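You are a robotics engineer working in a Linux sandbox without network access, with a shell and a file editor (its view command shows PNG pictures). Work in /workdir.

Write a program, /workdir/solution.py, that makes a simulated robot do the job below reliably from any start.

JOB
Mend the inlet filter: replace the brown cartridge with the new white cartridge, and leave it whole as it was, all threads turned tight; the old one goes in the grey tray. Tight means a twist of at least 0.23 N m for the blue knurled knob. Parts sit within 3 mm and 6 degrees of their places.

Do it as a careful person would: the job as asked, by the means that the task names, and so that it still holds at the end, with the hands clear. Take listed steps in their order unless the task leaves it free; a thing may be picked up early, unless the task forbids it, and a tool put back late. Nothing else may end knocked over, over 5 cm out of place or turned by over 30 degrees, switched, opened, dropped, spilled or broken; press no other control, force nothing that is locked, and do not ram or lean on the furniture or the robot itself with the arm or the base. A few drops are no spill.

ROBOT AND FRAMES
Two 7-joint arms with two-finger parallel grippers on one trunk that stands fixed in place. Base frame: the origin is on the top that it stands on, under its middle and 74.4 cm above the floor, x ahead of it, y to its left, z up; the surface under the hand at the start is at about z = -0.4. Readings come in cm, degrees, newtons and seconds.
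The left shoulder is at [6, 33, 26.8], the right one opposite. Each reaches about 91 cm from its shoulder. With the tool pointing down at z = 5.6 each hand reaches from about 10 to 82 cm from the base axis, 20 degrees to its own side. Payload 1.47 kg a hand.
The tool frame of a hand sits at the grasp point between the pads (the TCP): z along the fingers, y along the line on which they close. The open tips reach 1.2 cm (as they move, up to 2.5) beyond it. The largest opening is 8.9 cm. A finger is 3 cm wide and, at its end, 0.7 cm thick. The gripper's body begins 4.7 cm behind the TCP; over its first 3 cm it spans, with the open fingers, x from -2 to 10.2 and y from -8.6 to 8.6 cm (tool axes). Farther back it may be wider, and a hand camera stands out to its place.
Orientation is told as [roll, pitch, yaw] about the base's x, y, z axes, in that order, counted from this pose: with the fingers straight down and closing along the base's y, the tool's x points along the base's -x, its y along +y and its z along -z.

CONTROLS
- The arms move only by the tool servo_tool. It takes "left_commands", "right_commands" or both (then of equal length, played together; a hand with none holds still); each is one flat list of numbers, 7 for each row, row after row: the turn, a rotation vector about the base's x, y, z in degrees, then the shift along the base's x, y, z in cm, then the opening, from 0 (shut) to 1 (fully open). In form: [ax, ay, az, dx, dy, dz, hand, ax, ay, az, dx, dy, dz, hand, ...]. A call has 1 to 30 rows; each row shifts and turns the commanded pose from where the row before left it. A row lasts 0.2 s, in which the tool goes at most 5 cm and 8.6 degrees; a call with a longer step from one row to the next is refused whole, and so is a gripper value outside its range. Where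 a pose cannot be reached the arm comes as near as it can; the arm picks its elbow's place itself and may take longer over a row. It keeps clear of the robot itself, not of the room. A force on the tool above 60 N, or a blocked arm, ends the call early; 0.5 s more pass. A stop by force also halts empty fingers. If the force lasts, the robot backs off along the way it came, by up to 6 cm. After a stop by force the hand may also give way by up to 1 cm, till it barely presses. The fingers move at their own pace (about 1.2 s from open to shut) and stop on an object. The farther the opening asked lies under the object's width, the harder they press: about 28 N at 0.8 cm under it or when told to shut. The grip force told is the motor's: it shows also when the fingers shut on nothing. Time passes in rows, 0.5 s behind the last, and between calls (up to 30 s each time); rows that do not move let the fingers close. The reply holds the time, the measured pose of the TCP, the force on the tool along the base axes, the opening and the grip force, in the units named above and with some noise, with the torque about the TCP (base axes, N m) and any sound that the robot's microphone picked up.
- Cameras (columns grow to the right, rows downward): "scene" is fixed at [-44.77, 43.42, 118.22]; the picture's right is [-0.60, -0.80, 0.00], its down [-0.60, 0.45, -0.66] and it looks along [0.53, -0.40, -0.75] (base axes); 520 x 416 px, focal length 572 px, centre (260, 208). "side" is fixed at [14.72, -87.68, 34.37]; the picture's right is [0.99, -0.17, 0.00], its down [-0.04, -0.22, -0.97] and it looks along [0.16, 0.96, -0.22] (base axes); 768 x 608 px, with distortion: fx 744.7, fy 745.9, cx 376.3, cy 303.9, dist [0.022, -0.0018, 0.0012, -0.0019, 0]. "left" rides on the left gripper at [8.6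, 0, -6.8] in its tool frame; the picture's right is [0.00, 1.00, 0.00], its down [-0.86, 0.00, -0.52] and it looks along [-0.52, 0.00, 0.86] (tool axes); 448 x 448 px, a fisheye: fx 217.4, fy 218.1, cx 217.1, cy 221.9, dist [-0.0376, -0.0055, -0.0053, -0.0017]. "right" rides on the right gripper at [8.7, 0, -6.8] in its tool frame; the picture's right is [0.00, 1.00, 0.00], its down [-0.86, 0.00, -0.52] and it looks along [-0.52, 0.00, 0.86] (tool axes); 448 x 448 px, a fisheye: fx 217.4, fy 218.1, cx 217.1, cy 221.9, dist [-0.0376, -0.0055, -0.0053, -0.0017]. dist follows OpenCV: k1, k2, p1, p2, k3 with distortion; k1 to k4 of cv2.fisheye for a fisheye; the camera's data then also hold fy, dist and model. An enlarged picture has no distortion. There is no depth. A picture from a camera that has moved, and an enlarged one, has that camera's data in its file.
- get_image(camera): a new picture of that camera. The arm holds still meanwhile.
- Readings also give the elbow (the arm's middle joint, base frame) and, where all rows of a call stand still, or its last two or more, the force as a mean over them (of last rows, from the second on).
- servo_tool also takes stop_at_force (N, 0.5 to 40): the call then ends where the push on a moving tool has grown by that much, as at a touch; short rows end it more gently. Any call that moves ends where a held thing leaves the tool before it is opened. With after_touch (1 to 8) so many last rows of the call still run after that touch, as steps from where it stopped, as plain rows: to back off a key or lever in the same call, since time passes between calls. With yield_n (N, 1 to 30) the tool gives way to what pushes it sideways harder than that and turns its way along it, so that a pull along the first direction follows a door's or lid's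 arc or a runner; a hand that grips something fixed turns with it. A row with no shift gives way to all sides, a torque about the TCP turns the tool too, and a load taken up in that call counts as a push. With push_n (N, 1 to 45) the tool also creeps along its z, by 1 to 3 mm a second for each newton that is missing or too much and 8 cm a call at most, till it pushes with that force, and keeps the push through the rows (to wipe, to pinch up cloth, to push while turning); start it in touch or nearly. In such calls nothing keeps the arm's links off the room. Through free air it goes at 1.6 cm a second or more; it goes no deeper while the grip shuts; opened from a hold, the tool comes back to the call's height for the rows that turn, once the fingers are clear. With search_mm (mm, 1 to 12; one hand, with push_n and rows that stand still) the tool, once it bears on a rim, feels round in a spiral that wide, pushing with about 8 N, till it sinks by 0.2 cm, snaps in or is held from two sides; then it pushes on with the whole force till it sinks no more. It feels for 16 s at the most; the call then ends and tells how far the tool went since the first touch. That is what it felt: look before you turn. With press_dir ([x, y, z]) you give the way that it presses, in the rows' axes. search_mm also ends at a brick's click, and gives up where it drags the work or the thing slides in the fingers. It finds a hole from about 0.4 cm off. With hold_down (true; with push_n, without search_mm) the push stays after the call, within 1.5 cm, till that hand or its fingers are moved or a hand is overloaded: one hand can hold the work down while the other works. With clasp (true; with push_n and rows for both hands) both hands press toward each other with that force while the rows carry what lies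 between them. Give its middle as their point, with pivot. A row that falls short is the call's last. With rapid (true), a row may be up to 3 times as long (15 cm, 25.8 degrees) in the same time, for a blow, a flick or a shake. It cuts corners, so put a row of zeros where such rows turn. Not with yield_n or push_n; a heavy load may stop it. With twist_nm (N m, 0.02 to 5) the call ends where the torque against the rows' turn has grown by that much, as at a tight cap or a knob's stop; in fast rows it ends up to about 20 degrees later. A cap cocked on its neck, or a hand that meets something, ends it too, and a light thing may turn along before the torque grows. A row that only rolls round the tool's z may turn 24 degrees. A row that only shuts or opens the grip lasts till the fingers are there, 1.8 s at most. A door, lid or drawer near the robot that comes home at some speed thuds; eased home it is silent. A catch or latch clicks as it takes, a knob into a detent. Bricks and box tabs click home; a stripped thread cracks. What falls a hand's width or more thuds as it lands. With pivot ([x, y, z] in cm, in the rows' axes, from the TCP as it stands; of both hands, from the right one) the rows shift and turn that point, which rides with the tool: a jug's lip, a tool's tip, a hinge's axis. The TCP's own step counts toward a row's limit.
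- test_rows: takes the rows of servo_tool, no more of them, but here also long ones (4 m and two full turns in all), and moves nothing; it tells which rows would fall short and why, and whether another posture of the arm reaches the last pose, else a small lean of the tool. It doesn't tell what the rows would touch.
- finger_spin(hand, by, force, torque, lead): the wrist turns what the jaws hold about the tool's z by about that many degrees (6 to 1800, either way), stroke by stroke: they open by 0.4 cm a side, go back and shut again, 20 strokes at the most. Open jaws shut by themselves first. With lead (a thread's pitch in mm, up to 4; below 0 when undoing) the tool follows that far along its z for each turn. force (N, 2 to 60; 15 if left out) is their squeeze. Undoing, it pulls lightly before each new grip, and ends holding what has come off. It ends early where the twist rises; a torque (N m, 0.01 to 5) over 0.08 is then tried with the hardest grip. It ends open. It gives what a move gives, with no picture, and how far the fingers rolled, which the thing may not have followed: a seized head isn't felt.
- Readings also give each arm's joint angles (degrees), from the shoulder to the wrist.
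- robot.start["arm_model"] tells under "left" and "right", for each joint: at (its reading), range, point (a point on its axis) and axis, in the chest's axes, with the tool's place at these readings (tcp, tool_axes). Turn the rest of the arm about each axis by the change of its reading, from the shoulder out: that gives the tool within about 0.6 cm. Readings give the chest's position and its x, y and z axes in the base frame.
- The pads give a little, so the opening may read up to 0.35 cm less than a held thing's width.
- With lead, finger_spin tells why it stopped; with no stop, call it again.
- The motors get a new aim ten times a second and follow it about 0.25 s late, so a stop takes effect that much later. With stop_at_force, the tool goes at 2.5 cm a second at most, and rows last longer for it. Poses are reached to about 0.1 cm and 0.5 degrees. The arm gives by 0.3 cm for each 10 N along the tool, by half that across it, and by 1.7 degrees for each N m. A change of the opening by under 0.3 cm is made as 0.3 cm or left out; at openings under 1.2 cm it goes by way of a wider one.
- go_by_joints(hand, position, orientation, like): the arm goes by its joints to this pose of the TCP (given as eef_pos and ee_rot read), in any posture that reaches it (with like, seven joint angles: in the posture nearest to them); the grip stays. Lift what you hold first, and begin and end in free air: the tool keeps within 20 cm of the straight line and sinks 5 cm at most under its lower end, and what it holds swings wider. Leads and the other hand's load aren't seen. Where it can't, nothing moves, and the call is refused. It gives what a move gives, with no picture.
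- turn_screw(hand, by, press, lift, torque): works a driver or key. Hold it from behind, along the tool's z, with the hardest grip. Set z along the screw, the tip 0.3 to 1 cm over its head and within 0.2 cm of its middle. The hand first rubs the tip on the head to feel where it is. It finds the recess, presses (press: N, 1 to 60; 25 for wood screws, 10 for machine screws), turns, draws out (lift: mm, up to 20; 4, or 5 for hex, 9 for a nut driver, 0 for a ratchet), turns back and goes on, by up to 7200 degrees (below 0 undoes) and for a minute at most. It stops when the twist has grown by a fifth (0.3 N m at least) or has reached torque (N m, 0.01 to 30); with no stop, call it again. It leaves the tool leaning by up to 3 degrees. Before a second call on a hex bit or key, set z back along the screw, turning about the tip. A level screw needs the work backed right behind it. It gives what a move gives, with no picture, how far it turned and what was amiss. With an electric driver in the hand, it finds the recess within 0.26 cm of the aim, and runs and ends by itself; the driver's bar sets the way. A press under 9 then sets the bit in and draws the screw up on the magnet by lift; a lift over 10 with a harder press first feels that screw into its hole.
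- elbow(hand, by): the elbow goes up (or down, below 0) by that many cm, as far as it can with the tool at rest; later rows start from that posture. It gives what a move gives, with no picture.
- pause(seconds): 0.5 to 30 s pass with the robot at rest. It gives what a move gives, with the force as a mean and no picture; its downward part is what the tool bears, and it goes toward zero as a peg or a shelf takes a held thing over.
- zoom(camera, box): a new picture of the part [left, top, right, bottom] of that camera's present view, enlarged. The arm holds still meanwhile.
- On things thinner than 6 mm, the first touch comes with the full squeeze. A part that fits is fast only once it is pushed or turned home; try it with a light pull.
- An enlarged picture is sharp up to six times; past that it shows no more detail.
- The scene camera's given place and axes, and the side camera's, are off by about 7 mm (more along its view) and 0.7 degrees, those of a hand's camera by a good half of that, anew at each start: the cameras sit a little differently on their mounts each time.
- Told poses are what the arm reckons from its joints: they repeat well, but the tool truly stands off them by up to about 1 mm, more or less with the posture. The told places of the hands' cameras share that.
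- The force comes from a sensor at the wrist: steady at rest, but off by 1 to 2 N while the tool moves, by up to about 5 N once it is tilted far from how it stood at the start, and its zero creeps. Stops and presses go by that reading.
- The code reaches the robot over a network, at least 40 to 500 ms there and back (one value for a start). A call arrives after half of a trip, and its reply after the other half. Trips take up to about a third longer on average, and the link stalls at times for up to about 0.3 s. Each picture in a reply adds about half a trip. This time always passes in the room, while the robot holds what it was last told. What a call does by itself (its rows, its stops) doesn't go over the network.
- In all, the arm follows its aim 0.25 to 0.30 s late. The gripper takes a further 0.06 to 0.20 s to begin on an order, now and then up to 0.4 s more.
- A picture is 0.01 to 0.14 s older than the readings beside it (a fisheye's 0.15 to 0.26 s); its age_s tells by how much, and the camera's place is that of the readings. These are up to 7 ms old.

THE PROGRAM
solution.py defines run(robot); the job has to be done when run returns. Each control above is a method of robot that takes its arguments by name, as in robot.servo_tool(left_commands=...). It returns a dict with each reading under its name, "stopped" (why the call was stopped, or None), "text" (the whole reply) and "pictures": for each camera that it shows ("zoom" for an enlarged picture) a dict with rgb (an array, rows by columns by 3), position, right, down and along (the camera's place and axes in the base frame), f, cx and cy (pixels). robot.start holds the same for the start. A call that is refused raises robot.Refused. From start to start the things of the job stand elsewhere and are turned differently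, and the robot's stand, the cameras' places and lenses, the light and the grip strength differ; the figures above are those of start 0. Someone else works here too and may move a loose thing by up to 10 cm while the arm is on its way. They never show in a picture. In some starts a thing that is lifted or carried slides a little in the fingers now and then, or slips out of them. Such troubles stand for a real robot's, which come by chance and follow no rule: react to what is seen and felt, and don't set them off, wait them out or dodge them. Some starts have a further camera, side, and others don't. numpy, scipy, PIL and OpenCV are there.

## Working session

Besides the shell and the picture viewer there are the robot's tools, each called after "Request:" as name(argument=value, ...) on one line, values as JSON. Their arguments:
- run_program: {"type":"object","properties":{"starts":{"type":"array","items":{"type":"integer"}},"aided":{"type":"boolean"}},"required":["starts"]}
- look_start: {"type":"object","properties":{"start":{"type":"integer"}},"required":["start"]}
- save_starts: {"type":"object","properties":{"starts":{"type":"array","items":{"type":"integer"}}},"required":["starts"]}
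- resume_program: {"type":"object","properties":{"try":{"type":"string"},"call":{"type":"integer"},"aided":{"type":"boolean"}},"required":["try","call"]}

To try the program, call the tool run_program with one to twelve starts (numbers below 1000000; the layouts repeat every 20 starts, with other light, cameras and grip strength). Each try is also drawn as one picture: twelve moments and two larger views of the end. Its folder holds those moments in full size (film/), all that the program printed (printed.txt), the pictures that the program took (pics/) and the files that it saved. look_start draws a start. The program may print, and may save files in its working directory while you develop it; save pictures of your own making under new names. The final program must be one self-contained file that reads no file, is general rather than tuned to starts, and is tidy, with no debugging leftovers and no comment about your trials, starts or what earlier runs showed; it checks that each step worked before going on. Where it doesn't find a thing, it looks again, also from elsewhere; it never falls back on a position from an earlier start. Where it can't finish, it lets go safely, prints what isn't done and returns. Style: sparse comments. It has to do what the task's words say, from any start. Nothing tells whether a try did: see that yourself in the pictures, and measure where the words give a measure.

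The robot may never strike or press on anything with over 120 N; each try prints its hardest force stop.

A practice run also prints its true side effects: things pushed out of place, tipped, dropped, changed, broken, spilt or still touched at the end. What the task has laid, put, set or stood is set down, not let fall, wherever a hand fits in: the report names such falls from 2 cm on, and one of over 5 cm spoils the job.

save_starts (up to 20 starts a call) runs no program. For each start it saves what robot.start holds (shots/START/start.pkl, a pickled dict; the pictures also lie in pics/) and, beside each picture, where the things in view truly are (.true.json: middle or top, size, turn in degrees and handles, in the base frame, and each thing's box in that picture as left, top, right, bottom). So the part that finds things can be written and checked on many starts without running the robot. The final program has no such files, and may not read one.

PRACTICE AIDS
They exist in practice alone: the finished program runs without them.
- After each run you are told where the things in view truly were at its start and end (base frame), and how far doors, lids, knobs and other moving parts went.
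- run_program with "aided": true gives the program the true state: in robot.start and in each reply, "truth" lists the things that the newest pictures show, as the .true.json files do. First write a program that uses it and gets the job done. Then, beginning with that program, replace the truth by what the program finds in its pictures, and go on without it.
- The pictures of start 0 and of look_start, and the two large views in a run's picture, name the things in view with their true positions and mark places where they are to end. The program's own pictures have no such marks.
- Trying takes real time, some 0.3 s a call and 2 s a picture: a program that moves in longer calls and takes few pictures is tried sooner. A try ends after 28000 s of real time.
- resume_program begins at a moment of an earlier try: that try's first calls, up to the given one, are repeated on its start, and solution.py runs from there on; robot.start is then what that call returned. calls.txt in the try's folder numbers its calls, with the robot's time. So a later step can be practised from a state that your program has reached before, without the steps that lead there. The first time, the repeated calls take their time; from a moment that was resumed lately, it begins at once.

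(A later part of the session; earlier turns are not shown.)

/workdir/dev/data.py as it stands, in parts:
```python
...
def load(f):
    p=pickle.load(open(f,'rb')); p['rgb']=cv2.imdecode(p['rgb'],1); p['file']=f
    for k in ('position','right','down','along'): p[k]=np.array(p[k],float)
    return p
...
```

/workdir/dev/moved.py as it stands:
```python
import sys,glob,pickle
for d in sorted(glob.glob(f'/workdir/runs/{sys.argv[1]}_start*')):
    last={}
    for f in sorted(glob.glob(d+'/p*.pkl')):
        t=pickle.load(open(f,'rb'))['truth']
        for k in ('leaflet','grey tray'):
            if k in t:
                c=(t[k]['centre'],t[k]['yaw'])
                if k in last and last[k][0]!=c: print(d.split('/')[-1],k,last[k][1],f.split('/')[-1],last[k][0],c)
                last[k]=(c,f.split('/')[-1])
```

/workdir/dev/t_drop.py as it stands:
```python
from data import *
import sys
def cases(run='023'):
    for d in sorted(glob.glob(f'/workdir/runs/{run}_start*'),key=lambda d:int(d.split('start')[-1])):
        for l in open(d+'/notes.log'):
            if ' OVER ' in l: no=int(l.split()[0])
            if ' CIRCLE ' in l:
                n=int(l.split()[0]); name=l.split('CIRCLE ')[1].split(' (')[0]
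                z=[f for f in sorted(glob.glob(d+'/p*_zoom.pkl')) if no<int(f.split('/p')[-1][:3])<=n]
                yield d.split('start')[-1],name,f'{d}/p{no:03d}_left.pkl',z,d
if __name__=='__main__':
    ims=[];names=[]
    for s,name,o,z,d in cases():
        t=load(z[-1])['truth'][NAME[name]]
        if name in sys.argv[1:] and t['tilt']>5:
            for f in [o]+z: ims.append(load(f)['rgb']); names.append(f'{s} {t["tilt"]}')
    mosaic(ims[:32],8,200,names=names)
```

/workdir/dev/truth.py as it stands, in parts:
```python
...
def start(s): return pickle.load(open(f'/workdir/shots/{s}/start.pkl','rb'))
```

```bash
cd /workdir && cat dev/drops.py dev/sum.py; for s in 200 202 206; do echo == $s; grep -v twist runs/027_start$s/notes.log | tail -32 | cut -c1-190; done
```

```text
_go = Job.go
def go(self, options, opening, part=None):
    """practice only: lets a carried part go now and then, to exercise the recovery"""
    rng, bench, held = self.rng, self.bench, self.held
    if held and held not in self.done and rng.random() < {KNOB: 0.5, BOWL: 0.5, NEW: 0.7, OLD: 0.4}.get(held, 0.15):
        self.done.add(held)
        high = rng.random() < 0.4 and held is not BOWL
        spot = bench.free_spots(held, bench.rod + rng.normal(0, 6, 3), 9)[0]
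        if high:
            spot = bench.rod + unit(flat(spot - bench.rod)) * rng.uniform(2, 6) + UP * bench.table
        lean = 0.0 if high else {KNOB: -65., BOWL: -40.}.get(held, rng.choice([-60., -80.]))
        shape = np.vstack([hand_shape(2 * held.radius), body(held, self.hold)])
        drop = -(shape @ attitude(0, lean).T)[:, 2].min() + (14.5 if high else 0.5 if held in (OLD, NEW) else 3)
        _go(self, [(spot - flat(attitude(yaw, lean) @ self.hold.centre) + UP * drop, yaw, lean, 0.0, rng.uniform(0, 3)) for yaw in range(0, 360, 30)], 2 * held.radius + 1.5, held)
        note('DROP', held.name, high, lean, spot)
        self.arm.fingers(2 * held.radius + 2)
        raise Slipped('let go')
    return _go(self, options, opening, part)
Job.go = go
_feel = Arm.feel
def rod_drop(name):
    orig = getattr(Job, name)
    def f(self, *a):
        if self.held and self.bench.on_rod(self.held_pose()) and (name, self.held) not in self.done and self.rng.random() < 0.12:
            self.done.add((name, self.held))
            if name == 'rise': self.arm.move(self.arm.aim + UP * self.rng.uniform(0.3, 1.0) * (14.3 - self.foot_height()), step=0.5)
            note('DROP rod', name, self.held.name)
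            self.arm.fingers(2 * self.held.radius + 2)
            raise Slipped('let go')
        return orig(self, *a)
    setattr(Job, name, f)
for n in ('rise', 'slide_on', 'start_thread'): rod_drop(n)
SEED = 1

_init = Job.__init__
def init(self, robot):
    _init(self, robot)
    self.rng = np.random.default_rng(int(abs(self.robot.start['left_eef_pos'][0]) * 1000) + SEED); self.done = set()
Job.__init__ = init
_run = run
def run(robot):
    try: _run(robot)
    except Exception:
        import traceback; note('CRASH', traceback.format_exc()); print('CRASH')
import sys,glob,re
for d in sorted(glob.glob(f'/workdir/runs/{sys.argv[1]}_start*'),key=lambda d:int(d.split('start')[-1])):
    try: L=open(d+'/notes.log').read().splitlines()
    except OSError: continue
    pat=sys.argv[2] if len(sys.argv)>2 else 'FAULT|REVIEW|search'
    hits=[l[:150] for l in L if re.search(pat,l)]
    print(d.split('/')[-1],open(d+'/printed.txt').read().strip()[-400:][:90] if 'Done.' not in open(d+'/printed.txt').read() else 'Done')
    for l in hits[:int(sys.argv[3]) if len(sys.argv)>3 else 6]: print('    ',l)
== 200
610 sighting bowl [20.92  8.93  6.94] 0.0 0.16 ([31.1, 14.1, 4.2], 0)
611 sighting bowl [26.08 -5.18  4.14] 0.0 0.1 ([31.1, 14.1, 4.2], 0)
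612 hint bowl [23.59 -4.66  3.82] 118.37 0.86
613 sighting bowl [27.07 -5.04  4.14] 0.0 0.16 ([31.1, 14.1, 4.2], 0)
614 hint bowl [23.43 -4.75  2.75] 89.26 0.81
615 sighting bowl [31.03 -6.89  4.14] 0.0 0.16 ([31.1, 14.1, 4.2], 0)
616 hint bowl [23.58 -4.65  3.75] 118.36 0.86
617 sighting bowl [31.03 -7.01  4.14] 0.0 0.14 ([31.1, 14.1, 4.2], 0)
618 hint bowl [23.59 -4.66  3.79] 118.34 0.86
642 sighting bowl [23.19 -4.69  2.34] 90.0 0.88 ([31.1, 14.1, 4.2], 0)
645 hover bowl 164.03 28.0 [ 0.14 -0.01  0.  ] 0.96
653 held bowl [-0.06  0.13 -0.07] 2.69 1.0 [-3.16  0.01  3.03] 1.0 ([31.1, 14.1, 4.2], 0) 
655 down bowl [27.02 -6.43  8.36] 150.0 -61.7 0.12
660 sighting bowl [27.88 -6.98  4.14] 0.0 1.0 ([31.1, 14.1, 4.2], 0)
663 hover bowl 135.0 0.0 [-0.01 -0.    0.  ] 1.0
670 held bowl [ 0.04 -0.    0.01] 0.46 0.93 [0.05 0.02 4.57] 0.93 ([31.1, 14.1, 4.2], 0) 
677 foot -0.02 [-0.5  0.5  0.6]
682 sighting bowl [20.92  8.93  6.94] 0.0 1.0 ([31.1, 14.1, 4.2], 0)
682 STEP screw the knob tight
686 sighting knob [31.08  2.97  0.39] 0.0 0.99 ([31.0, 2.9, 0.5], 0)
689 hover knob 90.0 0.0 [-0.03 -0.1   0.  ] 0.96
696 held knob [-0.06  0.06 -0.01] 1.0 0.76 [-0.08  0.05  1.75] 0.74 ([31.0, 2.9, 0.5], 0) 
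701 knob lands 13.03
703 FAULT screw_on [] a pose was out of reach 
708 FAULT screw_on [] there is no clear way 
713 FAULT screw_on [] there is no clear way 
717 FAULT screw_on [] there is no clear way 
721 FAULT screw_on [] there is no clear way 
725 FAULT screw_on [] there is no clear way 
729 FAULT screw_on [] there is no clear way 
733 FAULT screw_on [] there is no clear way 
737 FAULT screw_on [] there is no clear way 
== 202
88 hover bowl 135.0 0.0 [0. 0. 0.] 1.0
94 DROP bowl False -40.0 [24.  25.  -0.6]
95 FAULT take_off ['bowl'] let go 
102 sighting bowl [25.5  24.24  7.76] 40.0 0.06 ([26.5, 21.6, 2.3], 90)
103 sighting bowl [23.3  25.04  4.05] 0.0 0.07 ([26.5, 21.6, 2.3], 90)
104 hint bowl [30.25 23.58  4.21] 106.38 0.64
115 sighting bowl [22.59 21.47  0.04] 56.48 0.25 ([26.5, 21.6, 2.3], 90)
119 sighting bowl [23.95 24.95  7.76] 40.0 0.0 ([26.5, 21.6, 2.3], 90)
120 sighting bowl [28.51 10.8   4.05] 0.0 0.2 ([26.5, 21.6, 2.3], 90)
121 hint bowl [27.54 18.24  6.35] 165.74 1.0
122 sighting bowl [28.52 10.83  4.05] 0.0 0.23 ([26.5, 21.6, 2.3], 90)
123 hint bowl [27.54 18.2   6.41] 165.62 1.0
124 sighting bowl [28.54 10.87  4.05] 0.0 0.23 ([26.5, 21.6, 2.3], 90)
125 hint bowl [27.53 18.22  6.39] 165.69 1.0
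126 sighting bowl [28.51 10.79  4.05] 0.0 0.19 ([26.5, 21.6, 2.3], 90)
127 hint bowl [29.25 16.49  8.  ] 95.67 0.5
136 sighting bowl [26.5  21.63  2.25] 90.0 0.82 ([26.5, 21.6, 2.3], 90)
136 FAULT take_off ['bowl'] there is no clear way 
142 sighting bowl [26.46 21.63  2.25] 90.0 0.54 ([26.5, 21.6, 2.3], 90)
142 FAULT take_off ['bowl'] there is no clear way 
148 sighting bowl [26.39 21.6   2.25] 90.0 0.46 ([26.5, 21.6, 2.3], 90)
148 FAULT take_off ['bowl'] there is no clear way 
154 sighting bowl [26.45 21.6   2.25] 90.0 0.54 ([26.5, 21.6, 2.3], 90)
154 FAULT take_off ['bowl'] there is no clear way 
160 sighting bowl [26.44 21.59  2.25] 90.0 0.49 ([26.5, 21.6, 2.3], 90)
160 FAULT take_off ['bowl'] there is no clear way 
166 sighting bowl [26.38 21.59  2.25] 90.0 0.45 ([26.5, 21.6, 2.3], 90)
166 FAULT take_off ['bowl'] there is no clear way 
172 sighting bowl [26.46 21.59  2.25] 90.0 0.54 ([26.5, 21.6, 2.3], 90)
172 FAULT take_off ['bowl'] there is no clear way 
178 sighting bowl [26.46 21.61  2.25] 90.0 0.51 ([26.5, 21.6, 2.3], 90)
178 FAULT take_off ['bowl'] there is no clear way 
== 206
238 sighting knob [31.1  -2.96  1.63] 90.01 0.84 ([31.0, -3.0, 1.7], 90)
242 hover knob -29.89 0.0 [-0.09 -0.05  0.  ] 0.99
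252 held knob [-0.09  0.02  0.  ] 92.73 0.85 [-0.46  0.02  1.51] 0.85 ([31.0, -3.0, 6.6], 90) 
254 down knob [30.66 -2.8   3.12] -30.0 0.0 0.03
259 sighting knob [31.05 -3.    1.63] 90.01 0.86 ([31.0, -3.0, 1.7], 90)
263 hover knob -29.97 0.0 [-0.04 -0.05  0.  ] 0.97
273 held knob [ 0.01  0.06 -0.03] 92.68 0.89 [-0.4   0.06  1.57] 0.89 ([31.0, -3.0, 6.7], 90) 
275 down knob [30.67 -2.81  3.19] -30.0 0.0 0.0
280 sighting knob [31.06 -2.95  1.63] 90.01 0.85 ([31.0, -3.0, 1.7], 90)
284 hover knob -30.27 0.0 [-0.01 -0.02  0.  ] 0.97
294 held knob [ 0.05  0.04 -0.08] 92.32 0.95 [-0.41  0.05  1.49] 0.93 ([31.0, -3.0, 6.7], 90) 
296 down knob [30.66 -2.8   3.1 ] -30.0 0.0 0.03
301 sighting knob [30.97 -3.01  1.63] 90.01 0.88 ([30.9, -3.0, 1.7], 90)
305 hover knob -29.29 0.0 [-0.04 -0.02  0.  ] 1.0
315 held knob [ 0.01  0.03 -0.07] 92.72 0.9 [-0.41  0.03  1.44] 0.85 ([31.0, -2.9, 6.6], 90) 
317 down knob [30.67 -2.81  3.05] -30.0 0.0 0.03
322 sighting knob [30.98 -3.02  1.63] 90.01 0.88 ([31.0, -3.1, 1.7], 90)
326 hover knob -29.7 0.0 [0.03 0.   0.  ] 0.99
336 held knob [ 0.05  0.02 -0.08] 92.44 0.9 [-0.36  0.01  1.49] 0.88 ([31.0, -3.0, 6.7], 90) 
338 down knob [30.69 -2.82  3.11] -30.0 0.0 -0.01
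343 sighting knob [31.03 -2.93  1.63] 90.0 0.89 ([31.0, -3.0, 1.7], 90)
347 hover knob -29.47 0.0 [-0.03 -0.08  0.  ] 0.97
357 held knob [-0.04  0.06  0.03] 93.32 0.84 [-0.45  0.05  1.5 ] 0.82 ([31.0, -3.1, 6.6], 90) 
359 down knob [30.61 -2.78  3.11] -30.0 0.0 0.03
364 sighting knob [31.01 -3.01  1.63] 90.0 0.88 ([31.0, -3.0, 1.7], 90)
368 hover knob -30.04 0.0 [-0.03 -0.    0.  ] 0.97
378 held knob [ 0.11  0.03 -0.16] 92.35 0.91 [-0.41  0.03  1.46] 0.9 ([31.1, -3.0, 6.6], 90) 
380 down knob [30.68 -2.82  3.07] -30.0 0.0 0.02
385 sighting knob [31.11 -2.95  1.63] 90.1 0.85 ([31.1, -3.0, 1.7], 90)
389 hover knob -29.94 0.0 [-0.06 -0.06  0.  ] 0.97
399 held knob [-0.03  0.01 -0.03] 93.2 0.86 [-0.48  0.01  1.56] 0.85 ([31.0, -3.1, 6.7], 90) 
401 down knob [30.62 -2.78  3.17] -30.0 0.0 -0.01
```

```bash
cd /workdir && cat dev/spy.py; grep -E '^(69[0-9]|70[0-9]|71[0-3]) ' runs/027_start200/calls.log | cut -c1-420
```

```text
class Spy:
    """development only: logs calls, keeps truth"""
    def __init__(s,r):
        global SPY; SPY=s; s.t=0; s.read=None; s.r=r; s.start=r.start; s.Refused=r.Refused; s.truth={}; s.n=0; s.up(r.start); s.log=open('calls.log','w'); s.k=0
        for c in ('left','right'):
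            if c in r.start.get('pictures',{}): s.keep(c,r.start['pictures'][c])
    def up(s,r):
        for t in r.get('truth',[]): s.truth[t['name']]=t
    def keep(s,c,p):
        import pickle
        q=dict(p); q['rgb']=cv2.imencode('.png',p['rgb'])[1]; q['truth']=dict(s.truth); q['read']=getattr(s,'read',None)
        pickle.dump(q,open('p%03d_%s.pkl'%(s.n,c),'wb'))
    def __getattr__(s,name):
        def call(**kw):
            r=getattr(s.r,name)(**kw); s.n+=1; s.up(r)
            h='right' if 'right_commands' in kw else 'left'
            o={k:(len(v)//7 if k.endswith('commands') else v) for k,v in kw.items()}
            if h+'_eef_pos' in r:
                s.t=r['time']; s.read={k:v for k,v in r.items() if k.startswith('left_')}
                ex={k:v for k,v in r.items() if not k.startswith(('left_','right_','chest','truth','text','pictures','time','stopped')) and 'allow a turn' not in k}
                print(s.n,name,*o.values(),'t',r['time'],r[h+'_eef_pos'],r[h+'_ee_rot'],'F',r[h+'_ft_force'],'T',r[h+'_torque'],'w',r[h+'_width'],r[h+'_finger_force'],'E',np.round(r[h+'_elbow']),'J7',r[h+'_joint angles'][6],(r['stopped'] or '')[:75],ex or '',file=s.log,flush=True)
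            else: print(s.n,name,o,r['text'][:110] if name=='test_rows' else '',file=s.log,flush=True)
            for c,p in r.get('pictures',{}).items(): s.keep(c,p)
            return r
        return call


import builtins
_notes=open('notes.log','w')
SPY=None
np.set_printoptions(precision=2,suppress=True,linewidth=200)
def note(*a): builtins.print(SPY and SPY.n,*[round(float(x),2) if isinstance(x,(float,np.floating)) else x for x in a],file=_notes,flush=True)
def truth_of(part):
    t=SPY.truth.get({'knob':'blue knurled knob','bowl':'clear filter bowl','orange ring':'orange softener ring','black ring':'black carbon ring'}.get(part.name,part.name))
    return (t['centre'],t['tilt']) if t else ''


690 servo_tool 2 t 791.2 [30.99, 2.88, 5.51] [-0.1, 0.0, 89.9] F [0.1, 0.2, 0.0] T [-0.03, 0.01, -0.01] w 5.35 0.1 E [30. 28. 43.] J7 -165.4  
691 servo_tool 9 5 t 793.6 [30.97, 2.85, 2.13] [-0.1, 0.0, 89.9] F [0.0, 0.4, 0.1] T [-0.05, 0.0, -0.02] w 5.35 0.1 E [31. 27. 42.] J7 -163.0  
692 servo_tool 3 t 795.6 [30.98, 2.87, 2.14] [0.0, 0.0, 89.9] F [0.0, 0.7, 0.2] T [-0.09, 0.0, -0.01] w 3.57 28.0 E [31. 27. 42.] J7 -163.0  
693 servo_tool 10 15 t 798.2 [31.02, 2.83, 7.13] [-0.1, 0.0, 89.9] F [-0.2, 0.4, 0.0] T [-0.06, -0.03, -0.02] w 3.57 27.6 E [30. 29. 43.] J7 -166.6  
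694 test_rows {'left_commands': 19} every row is in reach
695 servo_tool 18 t 802.5 [17.21, 8.31, 17.25] [-0.1, 0.0, -170.2] F [0.0, 0.2, -0.1] T [-0.04, -0.01, 0.0] w 3.57 27.6 E [15. 33. 55.] J7 -77.8  
696 zoom {'camera': 'left', 'box': [151, 221, 284, 354]} 
697 servo_tool 4 t 804.0 [21.02, 8.99, 17.26] [-0.1, 0.0, -170.2] F [-0.4, 0.4, -0.2] T [-0.05, -0.06, -0.01] w 3.57 27.9 E [17. 34. 54.] J7 -81.9  
698 servo_tool 1 t 804.8 [20.98, 8.99, 17.15] [-0.1, 0.0, -169.7] F [-0.1, 0.3, -0.3] T [-0.04, -0.01, -0.01] w 3.57 28.0 E [17. 34. 54.] J7 -81.5  
699 servo_tool 4 3 t 806.1 [21.0, 8.97, 15.69] [-0.1, 0.0, -169.7] F [0.0, 0.5, -0.3] T [-0.07, 0.0, -0.01] w 3.57 27.6 E [17. 33. 55.] J7 -82.4  
700 servo_tool 1 t 806.9 [21.03, 8.98, 15.59] [-0.1, 0.0, -170.2] F [-0.1, 0.4, -0.1] T [-0.07, -0.02, -0.02] w 3.57 27.7 E [17. 33. 55.] J7 -82.6  
701 servo_tool 12 3 t 808.7 [20.96, 8.94, 15.17] [-0.1, 0.0, -170.2] F [-0.5, 0.2, 0.4] T [-0.09, -0.01, -0.02] w 3.57 27.8 E [17. 33. 55.] J7 -82.4 stopped in row 6 (left hand): the force on the tool changed by as much as w 
702 servo_tool 1 t 809.5 [20.96, 8.95, 15.17] [0.0, -0.1, -170.2] F [-2.5, -1.1, 3.0] T [-0.06, 0.01, 0.0] w 3.57 26.9 E [17. 33. 55.] J7 -82.4  
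703 servo_tool 18 0.12 t 813.0 [20.91, 8.91, 15.1] [0.1, 0.1, 48.4] F [1.5, -1.7, 0.5] T [-0.06, -0.03, -0.03] w 3.57 27.4 E [35. 32. 34.] J7 -175.6  {'left hand out of reach, approached as far as the arm can': 'row 15 (row 15: joint 6, 7 at its end (1 is at the shoulder); short by 0.1 cm and 9.0 degrees)'}
704 pause 0.5 t 814.1 [20.91, 8.92, 15.1] [0.0, 0.1, 48.3] F [2.0, -2.0, 0.5] T [-0.06, -0.01, -0.02] w 3.57 27.8 E [35. 32. 34.] J7 -175.5  
705 servo_tool 3 t 815.3 [20.83, 8.99, 15.09] [0.0, 0.1, 48.3] F [0.0, 0.2, -0.1] T [-0.02, 0.0, -0.01] w 4.76 0.0 E [35. 32. 34.] J7 -175.4  
706 servo_tool 3 15 t 816.6 [20.75, 9.04, 16.12] [0.0, 0.1, 48.4] F [-0.1, 0.3, -0.1] T [-0.04, -0.02, -0.01] w 4.76 0.0 E [35. 32. 34.] J7 -175.4  
707 test_rows {'left_commands': 10} left hand would fall short: row 1, 2, 3, 4, 5, 6, 7 (row 1: joint 6, 7 at its end (1 is at the shoulder); shor
708 test_rows {'left_commands': 10} left hand would fall short: row 1, 2, 3, 4, 5, 6, 7 (row 1: joint 6, 7 at its end (1 is at the shoulder); shor
709 pause 0.5 t 817.9 [20.74, 9.04, 16.1] [0.0, 0.1, 48.3] F [0.0, 0.3, 0.0] T [-0.04, 0.0, -0.01] w 4.76 0.0 E [35. 32. 34.] J7 -175.4  
710 servo_tool 3 t 819.6 [20.73, 9.04, 16.08] [-0.3, 0.1, 48.7] F [0.1, 0.3, 0.0] T [-0.04, 0.02, -0.01] w 5.95 0.1 E [35. 32. 34.] J7 -175.0  
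711 servo_tool 1 15 t 820.5 [20.73, 9.04, 16.08] [-0.3, 0.1, 48.7] F [-0.1, 0.3, 0.0] T [-0.04, -0.01, -0.01] w 5.95 0.1 E [35. 32. 34.] J7 -175.0  
712 test_rows {'left_commands': 10} left hand would fall short: row 1, 2, 3, 4, 5, 6, 7 (row 1: joint 6, 7 at its end (1 is at the shoulder); shor
713 test_rows {'left_commands': 10} left hand would fall short: row 1, 2, 3, 4, 5, 6, 7 (row 1: joint 6, 7 at its end (1 is at the shoulder); shor
```

```bash
cd /workdir && cat > dev/joints.py <<'E'
import sys,glob,pickle,numpy as np
d=sys.argv[1]; lo,hi=int(sys.argv[2]),int(sys.argv[3]); last=None
for f in sorted(glob.glob(f'/workdir/runs/{d}/p[0-9]*_*.pkl')):
    n=int(f.split('/')[-1][1:4])
    if not lo<=n<=hi: continue
    r=pickle.load(open(f,'rb'))['read']
    if r and r['left_joint angles']!=last:
        last=r['left_joint angles']
        print(n,np.round(r['left_eef_pos']).astype(int),np.round(r['left_ee_rot']).astype(int),np.round(last).astype(int))
E
python dev/joints.py 027_start200 0 100 | tail -12; echo; python dev/joints.py 027_start200 590 703; python - <<'E'
import pickle
s=pickle.load(open('/workdir/shots/0/start.pkl','rb'))
m=s['arm_model']['left']
print(m)
E
```

```text
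6 [46  8 37] [  0   0 150] [21 -1 11 94  0 86  2]
8 [34 28 37] [ 0  0 60] [  27  -38  -11  126   -7   91 -102]
10 [ 36 -12  37] [ 0  0 45] [ 44  15  15  76  -4  90 -76]
12 [27  0 35] [0 0 0] [  42  -17   13  114    4   83 -126]
15 [21  9 23] [ 0  0 90] [ 29 -42  24 150  17  71 -49]
17 [21 10 20] [   0    0 -170] [  6 -54  43 152  35  76  35]
19 [21 10 20] [  0  18 100] [ 36 -57  16 167  28  57 -47]
21 [21 10 19] [ 0  0 10] [  51  -37    6  156    4   61 -116]
83 [31  3  7] [ 0  0 90] [ 23   1  27 145  -1  34 -38]
90 [31  3 22] [ 0  0 90] [ 24 -16  25 134   7  60 -45]
94 [21  9 21] [ 0  0 90] [ 32 -41  23 151  16  68 -46]
98 [21  9 16] [ 0  0 90] [ 32 -37  26 158  18  57 -46]

590 [ 33 -10  11] [  0   0 100] [  32   54   53   75  137  -72 -174]
605 [31 -5 11] [  0   0 -60] [ 37  35  30  93 160 -57  13]
608 [27  0 22] [  0   0 135] [   2   37   82  104  141  -74 -131]
621 [30 -5 11] [   0    0 -160] [ 24  42  53  95 142 -62 -72]
624 [28 -9 11] [  0   0 100] [  23   59   72   90  123  -74 -156]
642 [27 -9 11] [ 0  0 80] [  22   61   76   93  120  -76 -173]
645 [27 -6  8] [  0 -28 164] [  26   70   61   69  147  -84 -117]
652 [27 -7 13] [  0  61 150] [ 53  30  40 149  63 -74 -17]
659 [28 -7 21] [  0   0 135] [  38   32   37   82  160  -73 -148]
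663 [28 -7 13] [  0   0 135] [  36   37   40   90  154  -62 -143]
670 [21  9 24] [  0   0 135] [ -42   22  116  124  158  -68 -140]
681 [21  9 22] [  0   0 135] [ -37   25  113  127  155  -65 -136]
685 [31  3 21] [ 0  0 90] [  -7   46   91  106  133  -80 -176]
689 [31  3  7] [ 0  0 90] [  -2   53   76  117  120  -63 -166]
696 [17  8 17] [   0    0 -170] [-33  20 111 133 158 -56 -78]
{'at': [49.0, -14.94, -10.42, 107.73, -2.72, 86.98, -140.95], 'range': [[-175.0, 175.0], [-116.0, 118.0], [-175.0, 175.0], [-3.0, 181.0], [-175.0, 175.0], [-95.0, 178.0], [-175.0, 175.0]], 'point': [[6.0, 33.0, 0.0], [6.0, 33.0, 0.0], [1.04, 38.7, 28.31], [5.03, 35.56, 29.64], [32.14, 14.03, 35.57], [32.14, 14.03, 35.57], [38.04, 9.25, 25.87]], 'axis': [[0.0, 0.0, -1.0], [0.7547, 0.6561, 0.0], [0.1692, -0.1946, -0.9662], [0.6275, 0.7772, -0.0467], [-0.7754, 0.6292, 0.0527], [0.6302, 0.7765, 0.0007], [-0.0004, -0.0006, 1.0]], 'slides': [False, False, False, False, False, False, False], 'tcp': [38.05, 9.26, 10.89], 'tool_axes': [[-1.0, 0.0001, -0.0004], [0.0001, 1.0, 0.0006], [0.0004, 0.0006, -1.0]]}
```

```bash
cd /workdir && grep -v twist runs/027_start206/notes.log | sed -n 7,32p | cut -c1-150; python dev/joints.py 027_start206 60 135; grep -E '^(23[89]|24[0-9]|25[0-4]) ' runs/027_start206/calls.log | cut -c1-170
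```

```text
25 survey white cartridge [0.8  0.26 0.29 0.35 0.19 0.18 0.17 0.28 0.13 0.22]
25 gauge [23.74 12.1   0.  ] -0.17 0.0 0.93 [-0.03 -0.31 -0.33 -0.5   0.27 -0.4 ]
25 STEP take off the knob
84 strokes 12
85 DROP rod rise knob
86 FAULT take_off ['knob'] let go 
100 strokes 2
103 DROP knob True 0.0 [20.14  7.86 -0.17]
104 FAULT take_off ['knob'] let go 
110 sighting knob [20.38  8.75 15.42] 180.0 0.35 ([6.3, 8.7, 0.8], 180)
111 sighting knob [6.18 8.7  0.73] 180.0 0.93 ([6.3, 8.7, 0.8], 180)
118 hover knob 165.0 28.0 [0.25 0.09 0.  ] 0.84
126 held knob [-0.24  0.02  0.24] 91.98 0.82 [0.03 0.06 2.33] 0.78 ([31.1, -2.9, 6.4], 90) 
128 down knob [28.98 -2.46  2.68] 165.0 -62.3 0.17
133 sighting knob [30.99 -2.86  1.63] 89.9 0.9 ([31.0, -2.9, 1.7], 90)
137 hover knob -14.21 0.0 [-0.04 -0.06  0.  ] 0.99
147 held knob [-0.01  0.02 -0.01] 93.03 0.86 [-0.41  0.02  1.5 ] 0.85 ([31.0, -3.0, 6.6], 90) 
149 down knob [30.66 -2.8   3.11] -30.0 0.0 0.02
154 sighting knob [31.02 -2.9   1.63] 89.9 0.84 ([31.0, -3.0, 1.7], 90)
158 hover knob -29.72 0.0 [-0.01 -0.03  0.  ] 0.99
168 held knob [ 0.01  0.03 -0.04] 92.29 0.95 [-0.38  0.03  1.47] 0.91 ([31.0, -2.9, 6.7], 90) 
170 down knob [30.69 -2.82  3.08] -30.0 0.0 0.02
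175 sighting knob [31.02 -3.04  1.63] 89.9 0.89 ([31.0, -3.1, 1.7], 90)
179 hover knob -29.46 0.0 [-0.05 -0.02  0.  ] 0.97
189 held knob [-0.01  0.04  0.01] 91.83 0.91 [-0.44  0.04  1.49] 0.91 ([31.0, -3.0, 6.6], 89) 
191 down knob [30.61 -2.78  3.1 ] -30.0 0.0 -0.0
109 [20  8 22] [ 0  0 45] [ 57 -36   3 150   2  66 -76]
118 [7 8 7] [  0 -28 165] [ 41 -15  29 159  36  58  28]
125 [29 -2  8] [  0  62 165] [-17 -68 110 160   7 -10  89]
132 [31 -3 22] [ 0  0 45] [ -81  -41  108   90 -140  -78   67]
238 zoom {'camera': 'left', 'box': [185, 142, 246, 203]} 
239 test_rows {'left_commands': 24} left hand would fall short: row 16, 17 (row 16: joint 6, 7 at its end (1 is at the shoulder); short by 0.2 cm 
240 test_rows {'left_commands': 18} every row is in reach
241 servo_tool 16 t 386.4 [30.76, -2.83, 7.59] [0.1, -0.2, -30.1] F [0.1, 0.1, -0.1] T [-0.03, 0.03, 0.02] w 5.35 0.0 E [11. 11. 47.] J7 -5.3  
242 zoom {'camera': 'left', 'box': [168, 190, 267, 289]} 
243 servo_tool 2 t 387.6 [30.66, -2.8, 6.44] [0.1, -0.1, -29.6] F [-0.3, 0.0, -0.2] T [-0.02, -0.03, 0.02] w 5.35 0.0 E [11. 11. 46.] J7 -5.8  
244 servo_tool 9 5 t 390.1 [30.68, -2.8, 3.13] [0.1, 0.0, -29.6] F [0.0, 0.3, -0.2] T [-0.05, 0.01, 0.02] w 5.35 0.1 E [11. 10. 45.] J7 -8.4  
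245 servo_tool 3 t 391.9 [30.68, -2.8, 3.14] [0.1, 0.0, -29.6] F [0.1, 0.3, 0.2] T [-0.05, 0.01, 0.01] w 3.56 21.7 E [11. 10. 45.] J7 -8.4  
246 servo_tool 10 15 t 394.4 [30.64, -2.81, 8.13] [0.1, -0.1, -29.6] F [0.1, 0.3, -0.4] T [-0.05, 0.02, 0.01] w 3.56 22.4 E [10. 11. 47.] J7 -5.2  
247 test_rows {'left_commands': 18} left hand would fall short: row 17, 18 (row 17: joint 6, 7 at its end (1 is at the shoulder); short by 1.3 cm 
248 test_rows {'left_commands': 20} left hand would fall short: row 17, 18, 19, 20 (row 17: joint 6, 7 at its end (1 is at the shoulder); short by
249 test_rows {'left_commands': 6} every row is in reach
250 servo_tool 4 t 396.2 [30.64, -2.81, 8.12] [0.1, 0.0, -30.1] F [0.2, 0.2, -0.4] T [-0.04, 0.04, 0.01] w 3.56 22.6 E [10. 11. 47.] J7 -5.6  
251 get_image {'camera': 'left'} 
252 zoom {'camera': 'left', 'box': [152, 220, 283, 351]} 
253 servo_tool 8 3 t 398.7 [30.69, -2.79, 4.14] [0.1, 0.0, -30.0] F [0.0, 0.4, -0.6] T [-0.06, 0.01, 0.01] w 3.56 22.6 E [11. 10. 46.] J7 -7.7  
254 servo_tool 10 3 t 400.7 [30.65, -2.82, 3.15] [0.0, 0.0, -30.1] F [-0.3, 0.2, 0.2] T [-0.07, 0.04, 0.03] w 3.56 22.2 E [11. 10. 45.] J7 -8.6 stopped in row 7 (left han
```

```bash
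cd /workdir && grep -n -i -E 'force above|blocked|84' runs/027_start219/calls.log | grep -i -E 'stopped' | cut -c1-260 | head; grep -E 'FAULT|DROP' runs/027_start219/notes.log | cut -c1-200; echo; grep -E 'FAULT|DROP|knob top|tight after|lands' runs/027_start201/notes.log | cut -c1-200
```

```text
225:225 servo_tool 22 t 372.2 [25.69, 25.02, 2.61] [0.8, 76.2, 60.4] F [-5.2, 0.9, -2.0] T [-0.14, -0.06, 0.41] w 4.2 22.7 E [18. 52. 46.] J7 -154.7 stopped in row 22 (left hand): the force on the tool passed its limit at 84 {'stops so far': '1, the hardest at
239:239 servo_tool 24 8 t 393.1 [23.16, 6.0, 7.61] [-0.5, 0.3, 120.1] F [-0.4, -0.2, 0.8] T [0.04, -0.03, -0.01] w 4.2 22.4 E [ 9. 36. 56.] J7 9.6 stopped in row 24 (left hand): the force on the tool changed by as much as  {'stops so far': '1, the hardest at 8
265:265 servo_tool 15 8 t 426.9 [23.18, 5.96, 8.8] [0.1, 0.2, 135.1] F [-0.2, -0.5, 0.6] T [0.02, 0.02, 0.0] w 4.2 27.7 E [ 8. 37. 56.] J7 22.8 stopped in row 15 (left hand): the force on the tool changed by as much as  {'stops so far': '1, the hardest at 84 N
291:291 servo_tool 9 8 t 457.7 [23.1, 5.85, 12.97] [0.2, -0.2, 45.2] F [-0.3, 0.2, -0.2] T [-0.01, -0.02, 0.0] w 4.15 22.6 E [11. 42. 55.] J7 -59.0 stopped in row 5 (left hand): the force on the tool changed by as much as w {'stops so far': '1, the hardest at 
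292:292 servo_tool 2 8 3 t 474.8 [23.11, 6.03, 10.97] [0.4, 0.5, 43.4] F [-0.4, -0.3, 0.9] T [0.01, 0.02, -0.01] w 4.15 22.6 E [10. 40. 55.] J7 -63.2 stopped in row 2 (left hand): it sank and bears again, or is held from two  {'the left tool went since the fir
294:294 servo_tool 2 8 t 477.0 [23.12, 5.99, 10.95] [-0.1, 0.5, 43.4] F [0.0, 0.1, 0.5] T [0.02, 0.0, -0.01] w 4.15 22.1 E [10. 40. 55.] J7 -63.0 stopped in row 2 (left hand): the force on the tool changed by as much as w {'stops so far': '1, the hardest at 84
320:320 servo_tool 26 8 t 510.2 [23.2, 5.92, 11.07] [0.0, 0.2, 90.0] F [-0.6, 0.2, 0.3] T [0.01, -0.03, 0.0] w 5.69 22.9 E [ 8. 39. 56.] J7 -21.2 stopped in row 26 (left hand): the force on the tool changed by as much as  {'stops so far': '1, the hardest at 84
344:344 servo_tool 13 3 t 541.5 [23.05, 6.01, 14.66] [0.1, -0.1, -170.4] F [-0.1, -1.0, -0.1] T [0.03, 0.01, -0.02] w 3.55 27.6 E [ 4. 40. 56.] J7 71.5 stopped in row 7 (left hand): the force on the tool changed by as much as w {'stops so far': '1, the hardest
383:383 servo_tool 30 0.12 t 694.6 [23.08, 5.99, 13.77] [0.1, 0.0, 18.3] F [2.1, -2.2, 0.4] T [0.99, 0.16, 0.13] w 3.55 25.1 E [10. 42. 55.] J7 -87.2 stopped in row 28 (left hand): the torque grew by the amount asked; the com {'stops so far': '1, the hardest a
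405:405 servo_tool 17 3 t 719.0 [23.04, 6.04, 15.48] [0.1, -0.2, 138.2] F [0.2, 0.3, 0.8] T [0.0, 0.04, 0.01] w 1.6 0.2 E [ 5. 41. 56.] J7 21.9 stopped in row 16 (left hand): the force on the tool changed by as much as  {'stops so far': '1, the hardest at 84 N
2 FAULT prepare [] it found no way there; nothing moved 
92 DROP knob False -65.0 [32.   14.   -1.01]
93 FAULT take_off ['knob'] let go 
183 DROP brown cartridge False -60.0 [38.   14.   -1.01]
184 FAULT clear_rod [] let go 
225 FAULT put_on ['white cartridge'] stopped in row 22 (left hand): the force on the tool passed its limit at 84 N (the readings are from after the stop); the commanded pose is now the measured one 

89 DROP knob False -65.0 [27.   14.   -0.58]
90 FAULT take_off ['knob'] let go 
209 DROP brown cartridge True 0.0 [18.88  2.27 -0.58]
210 FAULT clear_rod [] let go 
246 FAULT clear_rod [] the brown cartridge was not found 
288 DROP white cartridge False -60.0 [23.   20.   -0.58]
289 FAULT put_on ['white cartridge'] let go 
451 DROP rod start_thread knob
452 FAULT screw_on [] let go 
570 tight after 8 96.0
574 knob top 0.27
649 knob lands 13.11
716 tight after 12 132.0
720 knob top 0.05
```

```bash
cd /workdir && grep -E '^(22[1-8]) ' runs/027_start219/calls.log | cut -c1-330; python dev/moved.py 027; python - <<'E'
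import pickle,glob
f=sorted(glob.glob('/workdir/runs/027_start219/p22*_*.pkl'))[0]
for k,t in pickle.load(open(f,'rb'))['truth'].items(): print(k,t['centre'],t.get('size'),t.get('yaw'))
E
sed -n 1,4p runs/027_start219/calls.log | cut -c1-200
```

```text
221 servo_tool 9 5 t 362.1 [23.42, -9.01, 4.08] [-0.3, -0.4, 105.1] F [-0.1, -0.2, 0.0] T [0.03, -0.01, -0.01] w 5.96 0.0 E [-0. 17. 51.] J7 -35.2  
222 servo_tool 3 t 363.9 [23.42, -9.01, 4.08] [-0.3, -0.4, 105.1] F [-0.5, -0.2, -0.1] T [0.02, -0.07, -0.01] w 4.2 22.9 E [-0. 17. 51.] J7 -35.2  
223 servo_tool 11 15 t 366.7 [23.37, -9.01, 9.0] [-0.3, -0.4, 105.1] F [-0.2, 0.0, -0.7] T [-0.01, -0.03, -0.01] w 4.2 22.6 E [ 0. 20. 53.] J7 -29.7  
224 test_rows {'left_commands': 23} every row is in reach
225 servo_tool 22 t 372.2 [25.69, 25.02, 2.61] [0.8, 76.2, 60.4] F [-5.2, 0.9, -2.0] T [-0.14, -0.06, 0.41] w 4.2 22.7 E [18. 52. 46.] J7 -154.7 stopped in row 22 (left hand): the force on the tool passed its limit at 84 {'stops so far': '1, the hardest at 84 N'}
226 pause 0.5 t 373.3 [25.83, 25.0, 2.65] [-0.1, 77.5, 60.5] F [-0.4, -0.1, -0.2] T [0.04, -0.06, 0.02] w 4.2 23.3 E [18. 53. 46.] J7 -155.0  {'stops so far': '1, the hardest at 84 N'}
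227 servo_tool 10 15 t 375.9 [25.8, 24.99, 7.33] [-2.2, 77.6, 58.4] F [-0.5, -0.2, -0.5] T [0.0, -0.05, 0.04] w 4.2 22.9 E [16. 50. 49.] J7 -155.0  {'stops so far': '1, the hardest at 84 N'}
228 test_rows {'left_commands': 22} left hand would fall short: row 8, 9, 10, 11, 12, 13, 14, 15, 16, 17, 21 (row 8: the arm would meet the robot'
027_start219 grey tray p205_left.pkl p211_left.pkl ([22.5, -26.0, 0.5], -95.0) ([22.5, -26.1, 0.5], -95.0)
1 servo_tool 3 t 1.3 [46.19, 3.13, 41.02] [0.0, 0.0, 0.0] F [-0.2, 0.0, 0.0] T [0.0, -0.04, 0.0] w 8.88 0.0 E [13. 28. 55.] J7 -142.3  
2 servo_tool 3 t 2.5 [32.06, -22.36, 41.02] [0.0, -0.2, 0.1] F [-0.1, 0.3, 0.1] T [-0.04, -0.01, 0.02] w 8.88 0.0 E [  0. -47.  53.] J7 -139.7  
3 pause 0.5 t 3.6 [46.2, 3.14, 41.01] [0.0, 0.0, 0.0] F [-0.1, 0.0, -0.2] T [-0.01, -0.02, 0.0] w 8.88 0.1 E [13. 28. 55.] J7 -142.3  
4 servo_tool 3 t 4.8 [46.2, 3.14, 41.01] [0.0, 0.0, 0.0] F [-0.1, 0.1, 0.0] T [-0.01, -0.01, 0.0] w 8.88 0.1 E [13. 28. 55.] J7 -142.3  Traceback (most recent call last):
  File "<stdin>", line 2, in <module>
IndexError: list index out of range
```

```bash
cd /workdir && sed -n 5,9p runs/027_start219/calls.log | cut -c1-220; grep -l 'FAULT prepare' runs/*/notes.log; python - <<'E'
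import pickle,glob
f=sorted(glob.glob('/workdir/runs/027_start219/p21*_*.pkl'))[0]
for k,t in pickle.load(open(f,'rb'))['truth'].items(): print(k,t['centre'],t.get('size'),t.get('yaw'))
E
ls runs/027_start219 | grep -v pkl; ls runs/027_start219/film; for s in 200 201 202 206 214 215 218; do sed -n 1,4p runs/027_start$s/calls.log | cut -c1-125; done | grep -v '^1 '
```

```text
5 servo_tool 2 t 5.9 [46.2, 3.14, 41.01] [0.0, 0.0, 0.0] F [-0.1, 0.2, 0.1] T [-0.03, -0.02, 0.0] w 8.88 0.0 E [13. 28. 55.] J7 -142.3  
6 servo_tool 3 t 7.1 [32.1, -22.36, 45.52] [0.1, -0.2, 0.1] F [-0.2, 0.4, -0.3] T [-0.07, -0.02, 0.0] w 8.88 0.0 E [  1. -45.  53.] J7 -140.7  
7 go_by_joints right [30, -72, 42] [0, 0, -150] [45, 0, -105, 85, 0, 90, -90] t 10.2 [46.2, 3.15, 41.01] [0.0, 0.0, 0.0] F [-0.1, -0.2, 0.0] T [0.02, -0.02, 0.0] w 8.88 0.1 E [13. 28. 55.] J7 -142.3  
8 go_by_joints left [34, 16, 40] [0, 0, 60] [30, -25, 0, 115, 0, 90, -90] t 12.1 [33.96, 15.99, 39.94] [0.1, 0.1, 60.0] F [0.1, -0.1, 0.3] T [0.01, 0.01, 0.0] w 8.88 0.0 E [-1. 37. 55.] J7 -88.9  
9 servo_tool 14 t 15.5 [46.14, 8.07, 36.94] [0.0, 0.0, 150.0] F [-0.2, 0.0, -0.1] T [-0.01, -0.03, 0.0] w 8.88 0.1 E [10. 30. 56.] J7 1.7  
runs/027_start219/notes.log
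white cartridge [23.4, -8.9, 0.8] [4.2, 4.2, 3.6] -163.0
black carbon ring [16.1, -5.0, 0.2] [4.2, 4.2, 2.4] 26.0
orange softener ring [33.0, 2.0, -0.1] [4.2, 4.2, 1.7] -155.0
clear filter bowl [14.0, 13.9, 3.7] [5.7, 5.7, 9.3] -95.0
blue knurled knob [30.0, 11.8, -0.1] [3.6, 3.6, 1.8] 141.0
brown cartridge [23.1, -26.0, 1.2] [4.2, 4.2, 3.6] -36.0
calls.log
calls.txt
film
film.png
notes.log
pics
printed.txt
solution.py
00_0s.png
01_25s.png
02_65s.png
03_88s.png
04_115s.png
05_172s.png
06_221s.png
07_312s.png
08_387s.png
09_482s.png
10_675s.png
11_728s.png
2 servo_tool 2 t 2.0 [34.4, -18.71, 40.99] [-0.2, 0.0, 0.0] F [0.1, 0.1, -0.1] T [-0.02, 0.01, 0.01] w 8.89 0.1 E [  4. -45. 
3 go_by_joints right [30, -72, 42] [0, 0, -150] [45, 0, -105, 85, 0, 90, -90] t 4.4 [36.44, 14.31, 40.96] [0.0, 0.0, 0.0] F [
4 go_by_joints left [34, 16, 40] [0, 0, 60] [30, -25, 0, 115, 0, 90, -90] t 6.3 [34.05, 16.0, 40.0] [-0.1, -0.2, 59.9] F [0.1
2 servo_tool 2 t 2.7 [33.68, -19.94, 41.0] [0.0, 0.0, 0.0] F [-0.1, -0.2, 0.3] T [0.03, -0.01, 0.0] w 8.87 0.1 E [  3. -46.  
3 go_by_joints right [30, -72, 42] [0, 0, -150] [45, 0, -105, 85, 0, 90, -90] t 5.0 [37.91, 9.71, 40.99] [0.0, 0.0, 0.0] F [-
4 go_by_joints left [34, 16, 40] [0, 0, 60] [30, -25, 0, 115, 0, 90, -90] t 6.8 [33.95, 16.0, 40.03] [-0.3, -0.1, 60.2] F [0.
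2 servo_tool 3 t 2.3 [37.99, -9.43, 40.99] [0.0, 0.0, 0.0] F [0.2, 0.1, -0.3] T [-0.01, 0.03, 0.0] w 8.87 0.1 E [  5. -35.  5
3 go_by_joints right [30, -72, 42] [0, 0, -150] [45, 0, -105, 85, 0, 90, -90] t 5.7 [34.82, 17.78, 40.96] [0.0, 0.1, -0.1] F 
4 go_by_joints left [34, 16, 40] [0, 0, 60] [30, -25, 0, 115, 0, 90, -90] t 7.6 [33.95, 15.99, 39.94] [0.2, 0.0, 60.1] F [0.5
2 servo_tool 3 t 2.7 [38.45, -7.34, 40.98] [0.1, 0.0, 0.0] F [0.1, -0.1, -0.1] T [0.01, 0.01, -0.01] w 8.88 0.0 E [  6. -33. 
3 go_by_joints right [30, -72, 42] [0, 0, -150] [45, 0, -105, 85, 0, 90, -90] t 6.2 [27.85, 66.53, 41.01] [0.0, 0.1, 0.0] F [
4 go_by_joints left [34, 16, 40] [0, 0, 60] [30, -25, 0, 115, 0, 90, -90] t 11.0 [33.98, 16.05, 39.96] [0.0, -0.1, 59.8] F [-
2 servo_tool 3 t 2.7 [34.64, -18.26, 41.0] [0.0, 0.0, 0.0] F [0.2, -0.1, 0.1] T [0.02, 0.04, -0.01] w 8.88 0.1 E [  3. -44.  
3 go_by_joints right [30, -72, 42] [0, 0, -150] [45, 0, -105, 85, 0, 90, -90] t 6.0 [36.47, 14.18, 40.96] [-0.1, -0.1, 0.0] F
4 go_by_joints left [34, 16, 40] [0, 0, 60] [30, -25, 0, 115, 0, 90, -90] t 7.9 [33.95, 16.03, 39.94] [0.0, 0.0, 60.2] F [0.0
2 servo_tool 2 t 2.9 [31.72, -4.82, 40.96] [-0.1, 0.1, -0.2] F [0.1, 0.1, -0.4] T [-0.02, 0.02, -0.01] w 8.88 0.1 E [  3. -35
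3 go_by_joints right [30, -72, 42] [0, 0, -150] [45, 0, -105, 85, 0, 90, -90] t 6.0 [34.15, 19.13, 40.96] [0.0, 0.0, 0.0] F [
4 go_by_joints left [34, 16, 40] [0, 0, 60] [30, -25, 0, 115, 0, 90, -90] t 8.0 [34.0, 15.95, 39.93] [0.2, 0.1, 60.2] F [-0.2
2 servo_tool 3 t 3.3 [36.49, -13.98, 40.98] [0.0, 0.0, 0.0] F [0.0, 0.1, 0.1] T [-0.02, 0.0, 0.01] w 8.88 0.0 E [  4. -39.  5
3 go_by_joints right [30, -72, 42] [0, 0, -150] [45, 0, -105, 85, 0, 90, -90] t 6.1 [39.0, 24.87, 40.99] [0.0, 0.1, -0.1] F [
4 go_by_joints left [34, 16, 40] [0, 0, 60] [30, -25, 0, 115, 0, 90, -90] t 8.5 [33.95, 15.99, 39.95] [0.0, -0.2, 60.1] F [-0Traceback (most recent call last):
  File "<stdin>", line 3, in <module>
KeyError: 'centre'
```

```bash
cd /workdir && python - <<'E'
import pickle,glob
f=sorted(glob.glob('/workdir/runs/027_start219/p21*_*.pkl'))[0]
for k,t in pickle.load(open(f,'rb'))['truth'].items(): print(k,{a:b for a,b in t.items() if a in('centre','top','size','yaw','turn')})
E
cat dev/t_any.py | head -40; cat dev/data.py
```

```text
white cartridge {'centre': [23.4, -8.9, 0.8], 'size': [4.2, 4.2, 3.6], 'yaw': -163.0}
black carbon ring {'centre': [16.1, -5.0, 0.2], 'size': [4.2, 4.2, 2.4], 'yaw': 26.0}
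orange softener ring {'centre': [33.0, 2.0, -0.1], 'size': [4.2, 4.2, 1.7], 'yaw': -155.0}
clear filter bowl {'centre': [14.0, 13.9, 3.7], 'size': [5.7, 5.7, 9.3], 'yaw': -95.0}
blue knurled knob {'centre': [30.0, 11.8, -0.1], 'size': [3.6, 3.6, 1.8], 'yaw': 141.0}
brown cartridge {'centre': [23.1, -26.0, 1.2], 'size': [4.2, 4.2, 3.6], 'yaw': -36.0}
scrap {'top': [22.5, -26.1, -0.6], 'size': [14.4, 11.4], 'yaw': -95.0}
leaflet {'centre': [48.1, -6.2, 12.3], 'size': [42.0, 19.3, 26.5], 'yaw': -114.0}
grey tray {'centre': [22.5, -26.1, 0.5], 'size': [15.0, 12.0, 3.0], 'yaw': -95.0}
from t_drop import *
import re,time,dataclasses
exec(src('a_head','b_view','c_table','d_arm','e_bench'))
np.set_printoptions(precision=2,suppress=True,linewidth=200)
def calib(d):
    l=[l for l in open(d+'/notes.log') if ' gauge ' in l][-1]
    a=re.findall(r'\[([^\]]*)\]',l); return np.array(a[0].split(),float),float(l.split(']')[1].split()[0]),np.array(a[1].split(),float)
def ring(pose,z,r):
    a=np.linspace(0,2*np.pi,24,endpoint=False)
    return pose.centre+np.c_[r*np.cos(a),r*np.sin(a),np.full(24,z)]@frame(pose.axis).T
if __name__=='__main__':
    # knob hole cue
    out={0:[],180:[]}
    for d in glob.glob('/workdir/runs/02[13]_start*'):
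        rod,table,mount=calib(d)
        if d.endswith('023_start1'): continue
        for f in glob.glob(d+'/p*_zoom.pkl'):
            p=pickle.load(open(f,'rb')); t=p['truth']['blue knurled knob']
            if t['centre'][2]>1.2: continue
            v=np.array(t['centre'])-p['position']; 
            if np.degrees(np.arccos(unit(v)@unit(np.array(p['along']))))>8: continue
            view=View(load(f),mount); pose=fit([view],KNOB,standing(KNOB,np.array(t['centre']),table))
            if pose.match<0.5: continue
            dk=[sample(view.hues['black'],view.project(ring(pose,0.9,r))) for r in (0.45,0.55,0.85)]
            x,y=np.mgrid[-0.9:0.9:37j,-0.9:0.9:37j]
            patch=sample(view.hues['black'],view.project(pose.centre+np.stack([x,y,0*x+0.9],-1)))
            out[t['tilt']].append((pose.match,np.std((ndimage.gaussian_filter(patch,1.5)-ndimage.gaussian_filter(patch,4))[4:-4,4:-4])*10,np.std(ndimage.gaussian_laplace(patch,2.5)[4:-4,4:-4])*100))
    for k,v in out.items(): v=np.array(v); print(k,len(v),v.min(0),v.max(0))
import pickle,glob,cv2,numpy as np,os
def load(f):
    p=pickle.load(open(f,'rb')); p['rgb']=cv2.imdecode(p['rgb'],1); p['file']=f
    for k in ('position','right','down','along'): p[k]=np.array(p[k],float)
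    return p
def files(run,kind='*'): return sorted(glob.glob(f'/workdir/runs/{run}/p*_{kind}.pkl'))
RUNS=['014_start16']+['015_start%d'%s for s in (1,2,3,4,6,9,12,13,15,17)]
def mosaic(ims,cols,size,out='/workdir/dev/m.png',names=None):
    o=[]
    for i,im in enumerate(ims):
        if im.ndim==2: im=np.dstack([im]*3)
        im=np.clip(im,0,255).astype(np.uint8)
        s=size/max(im.shape[:2]); im=cv2.resize(im,None,fx=s,fy=s,interpolation=cv2.INTER_AREA if s<1 else cv2.INTER_LINEAR)
        c=np.zeros((size,size,3),np.uint8); c[:im.shape[0],:im.shape[1]]=im[:size,:size]
        if names: cv2.putText(c,str(names[i]),(3,14),0,0.45,(255,255,0),1)
        o.append(c)
    while len(o)%cols: o.append(np.zeros_like(o[0]))
    cv2.imwrite(out,np.vstack([np.hstack(o[i:i+cols]) for i in range(0,len(o),cols)])[:,:,::-1])
def note(*a): pass
def src(*names):
    return ''.join(open('/workdir/src/'+n+'.py').read() for n in names)
NAME={'knob':'blue knurled knob','bowl':'clear filter bowl','orange ring':'orange softener ring','black ring':'black carbon ring','brown cartridge':'brown cartridge','white cartridge':'white cartridge'}
```

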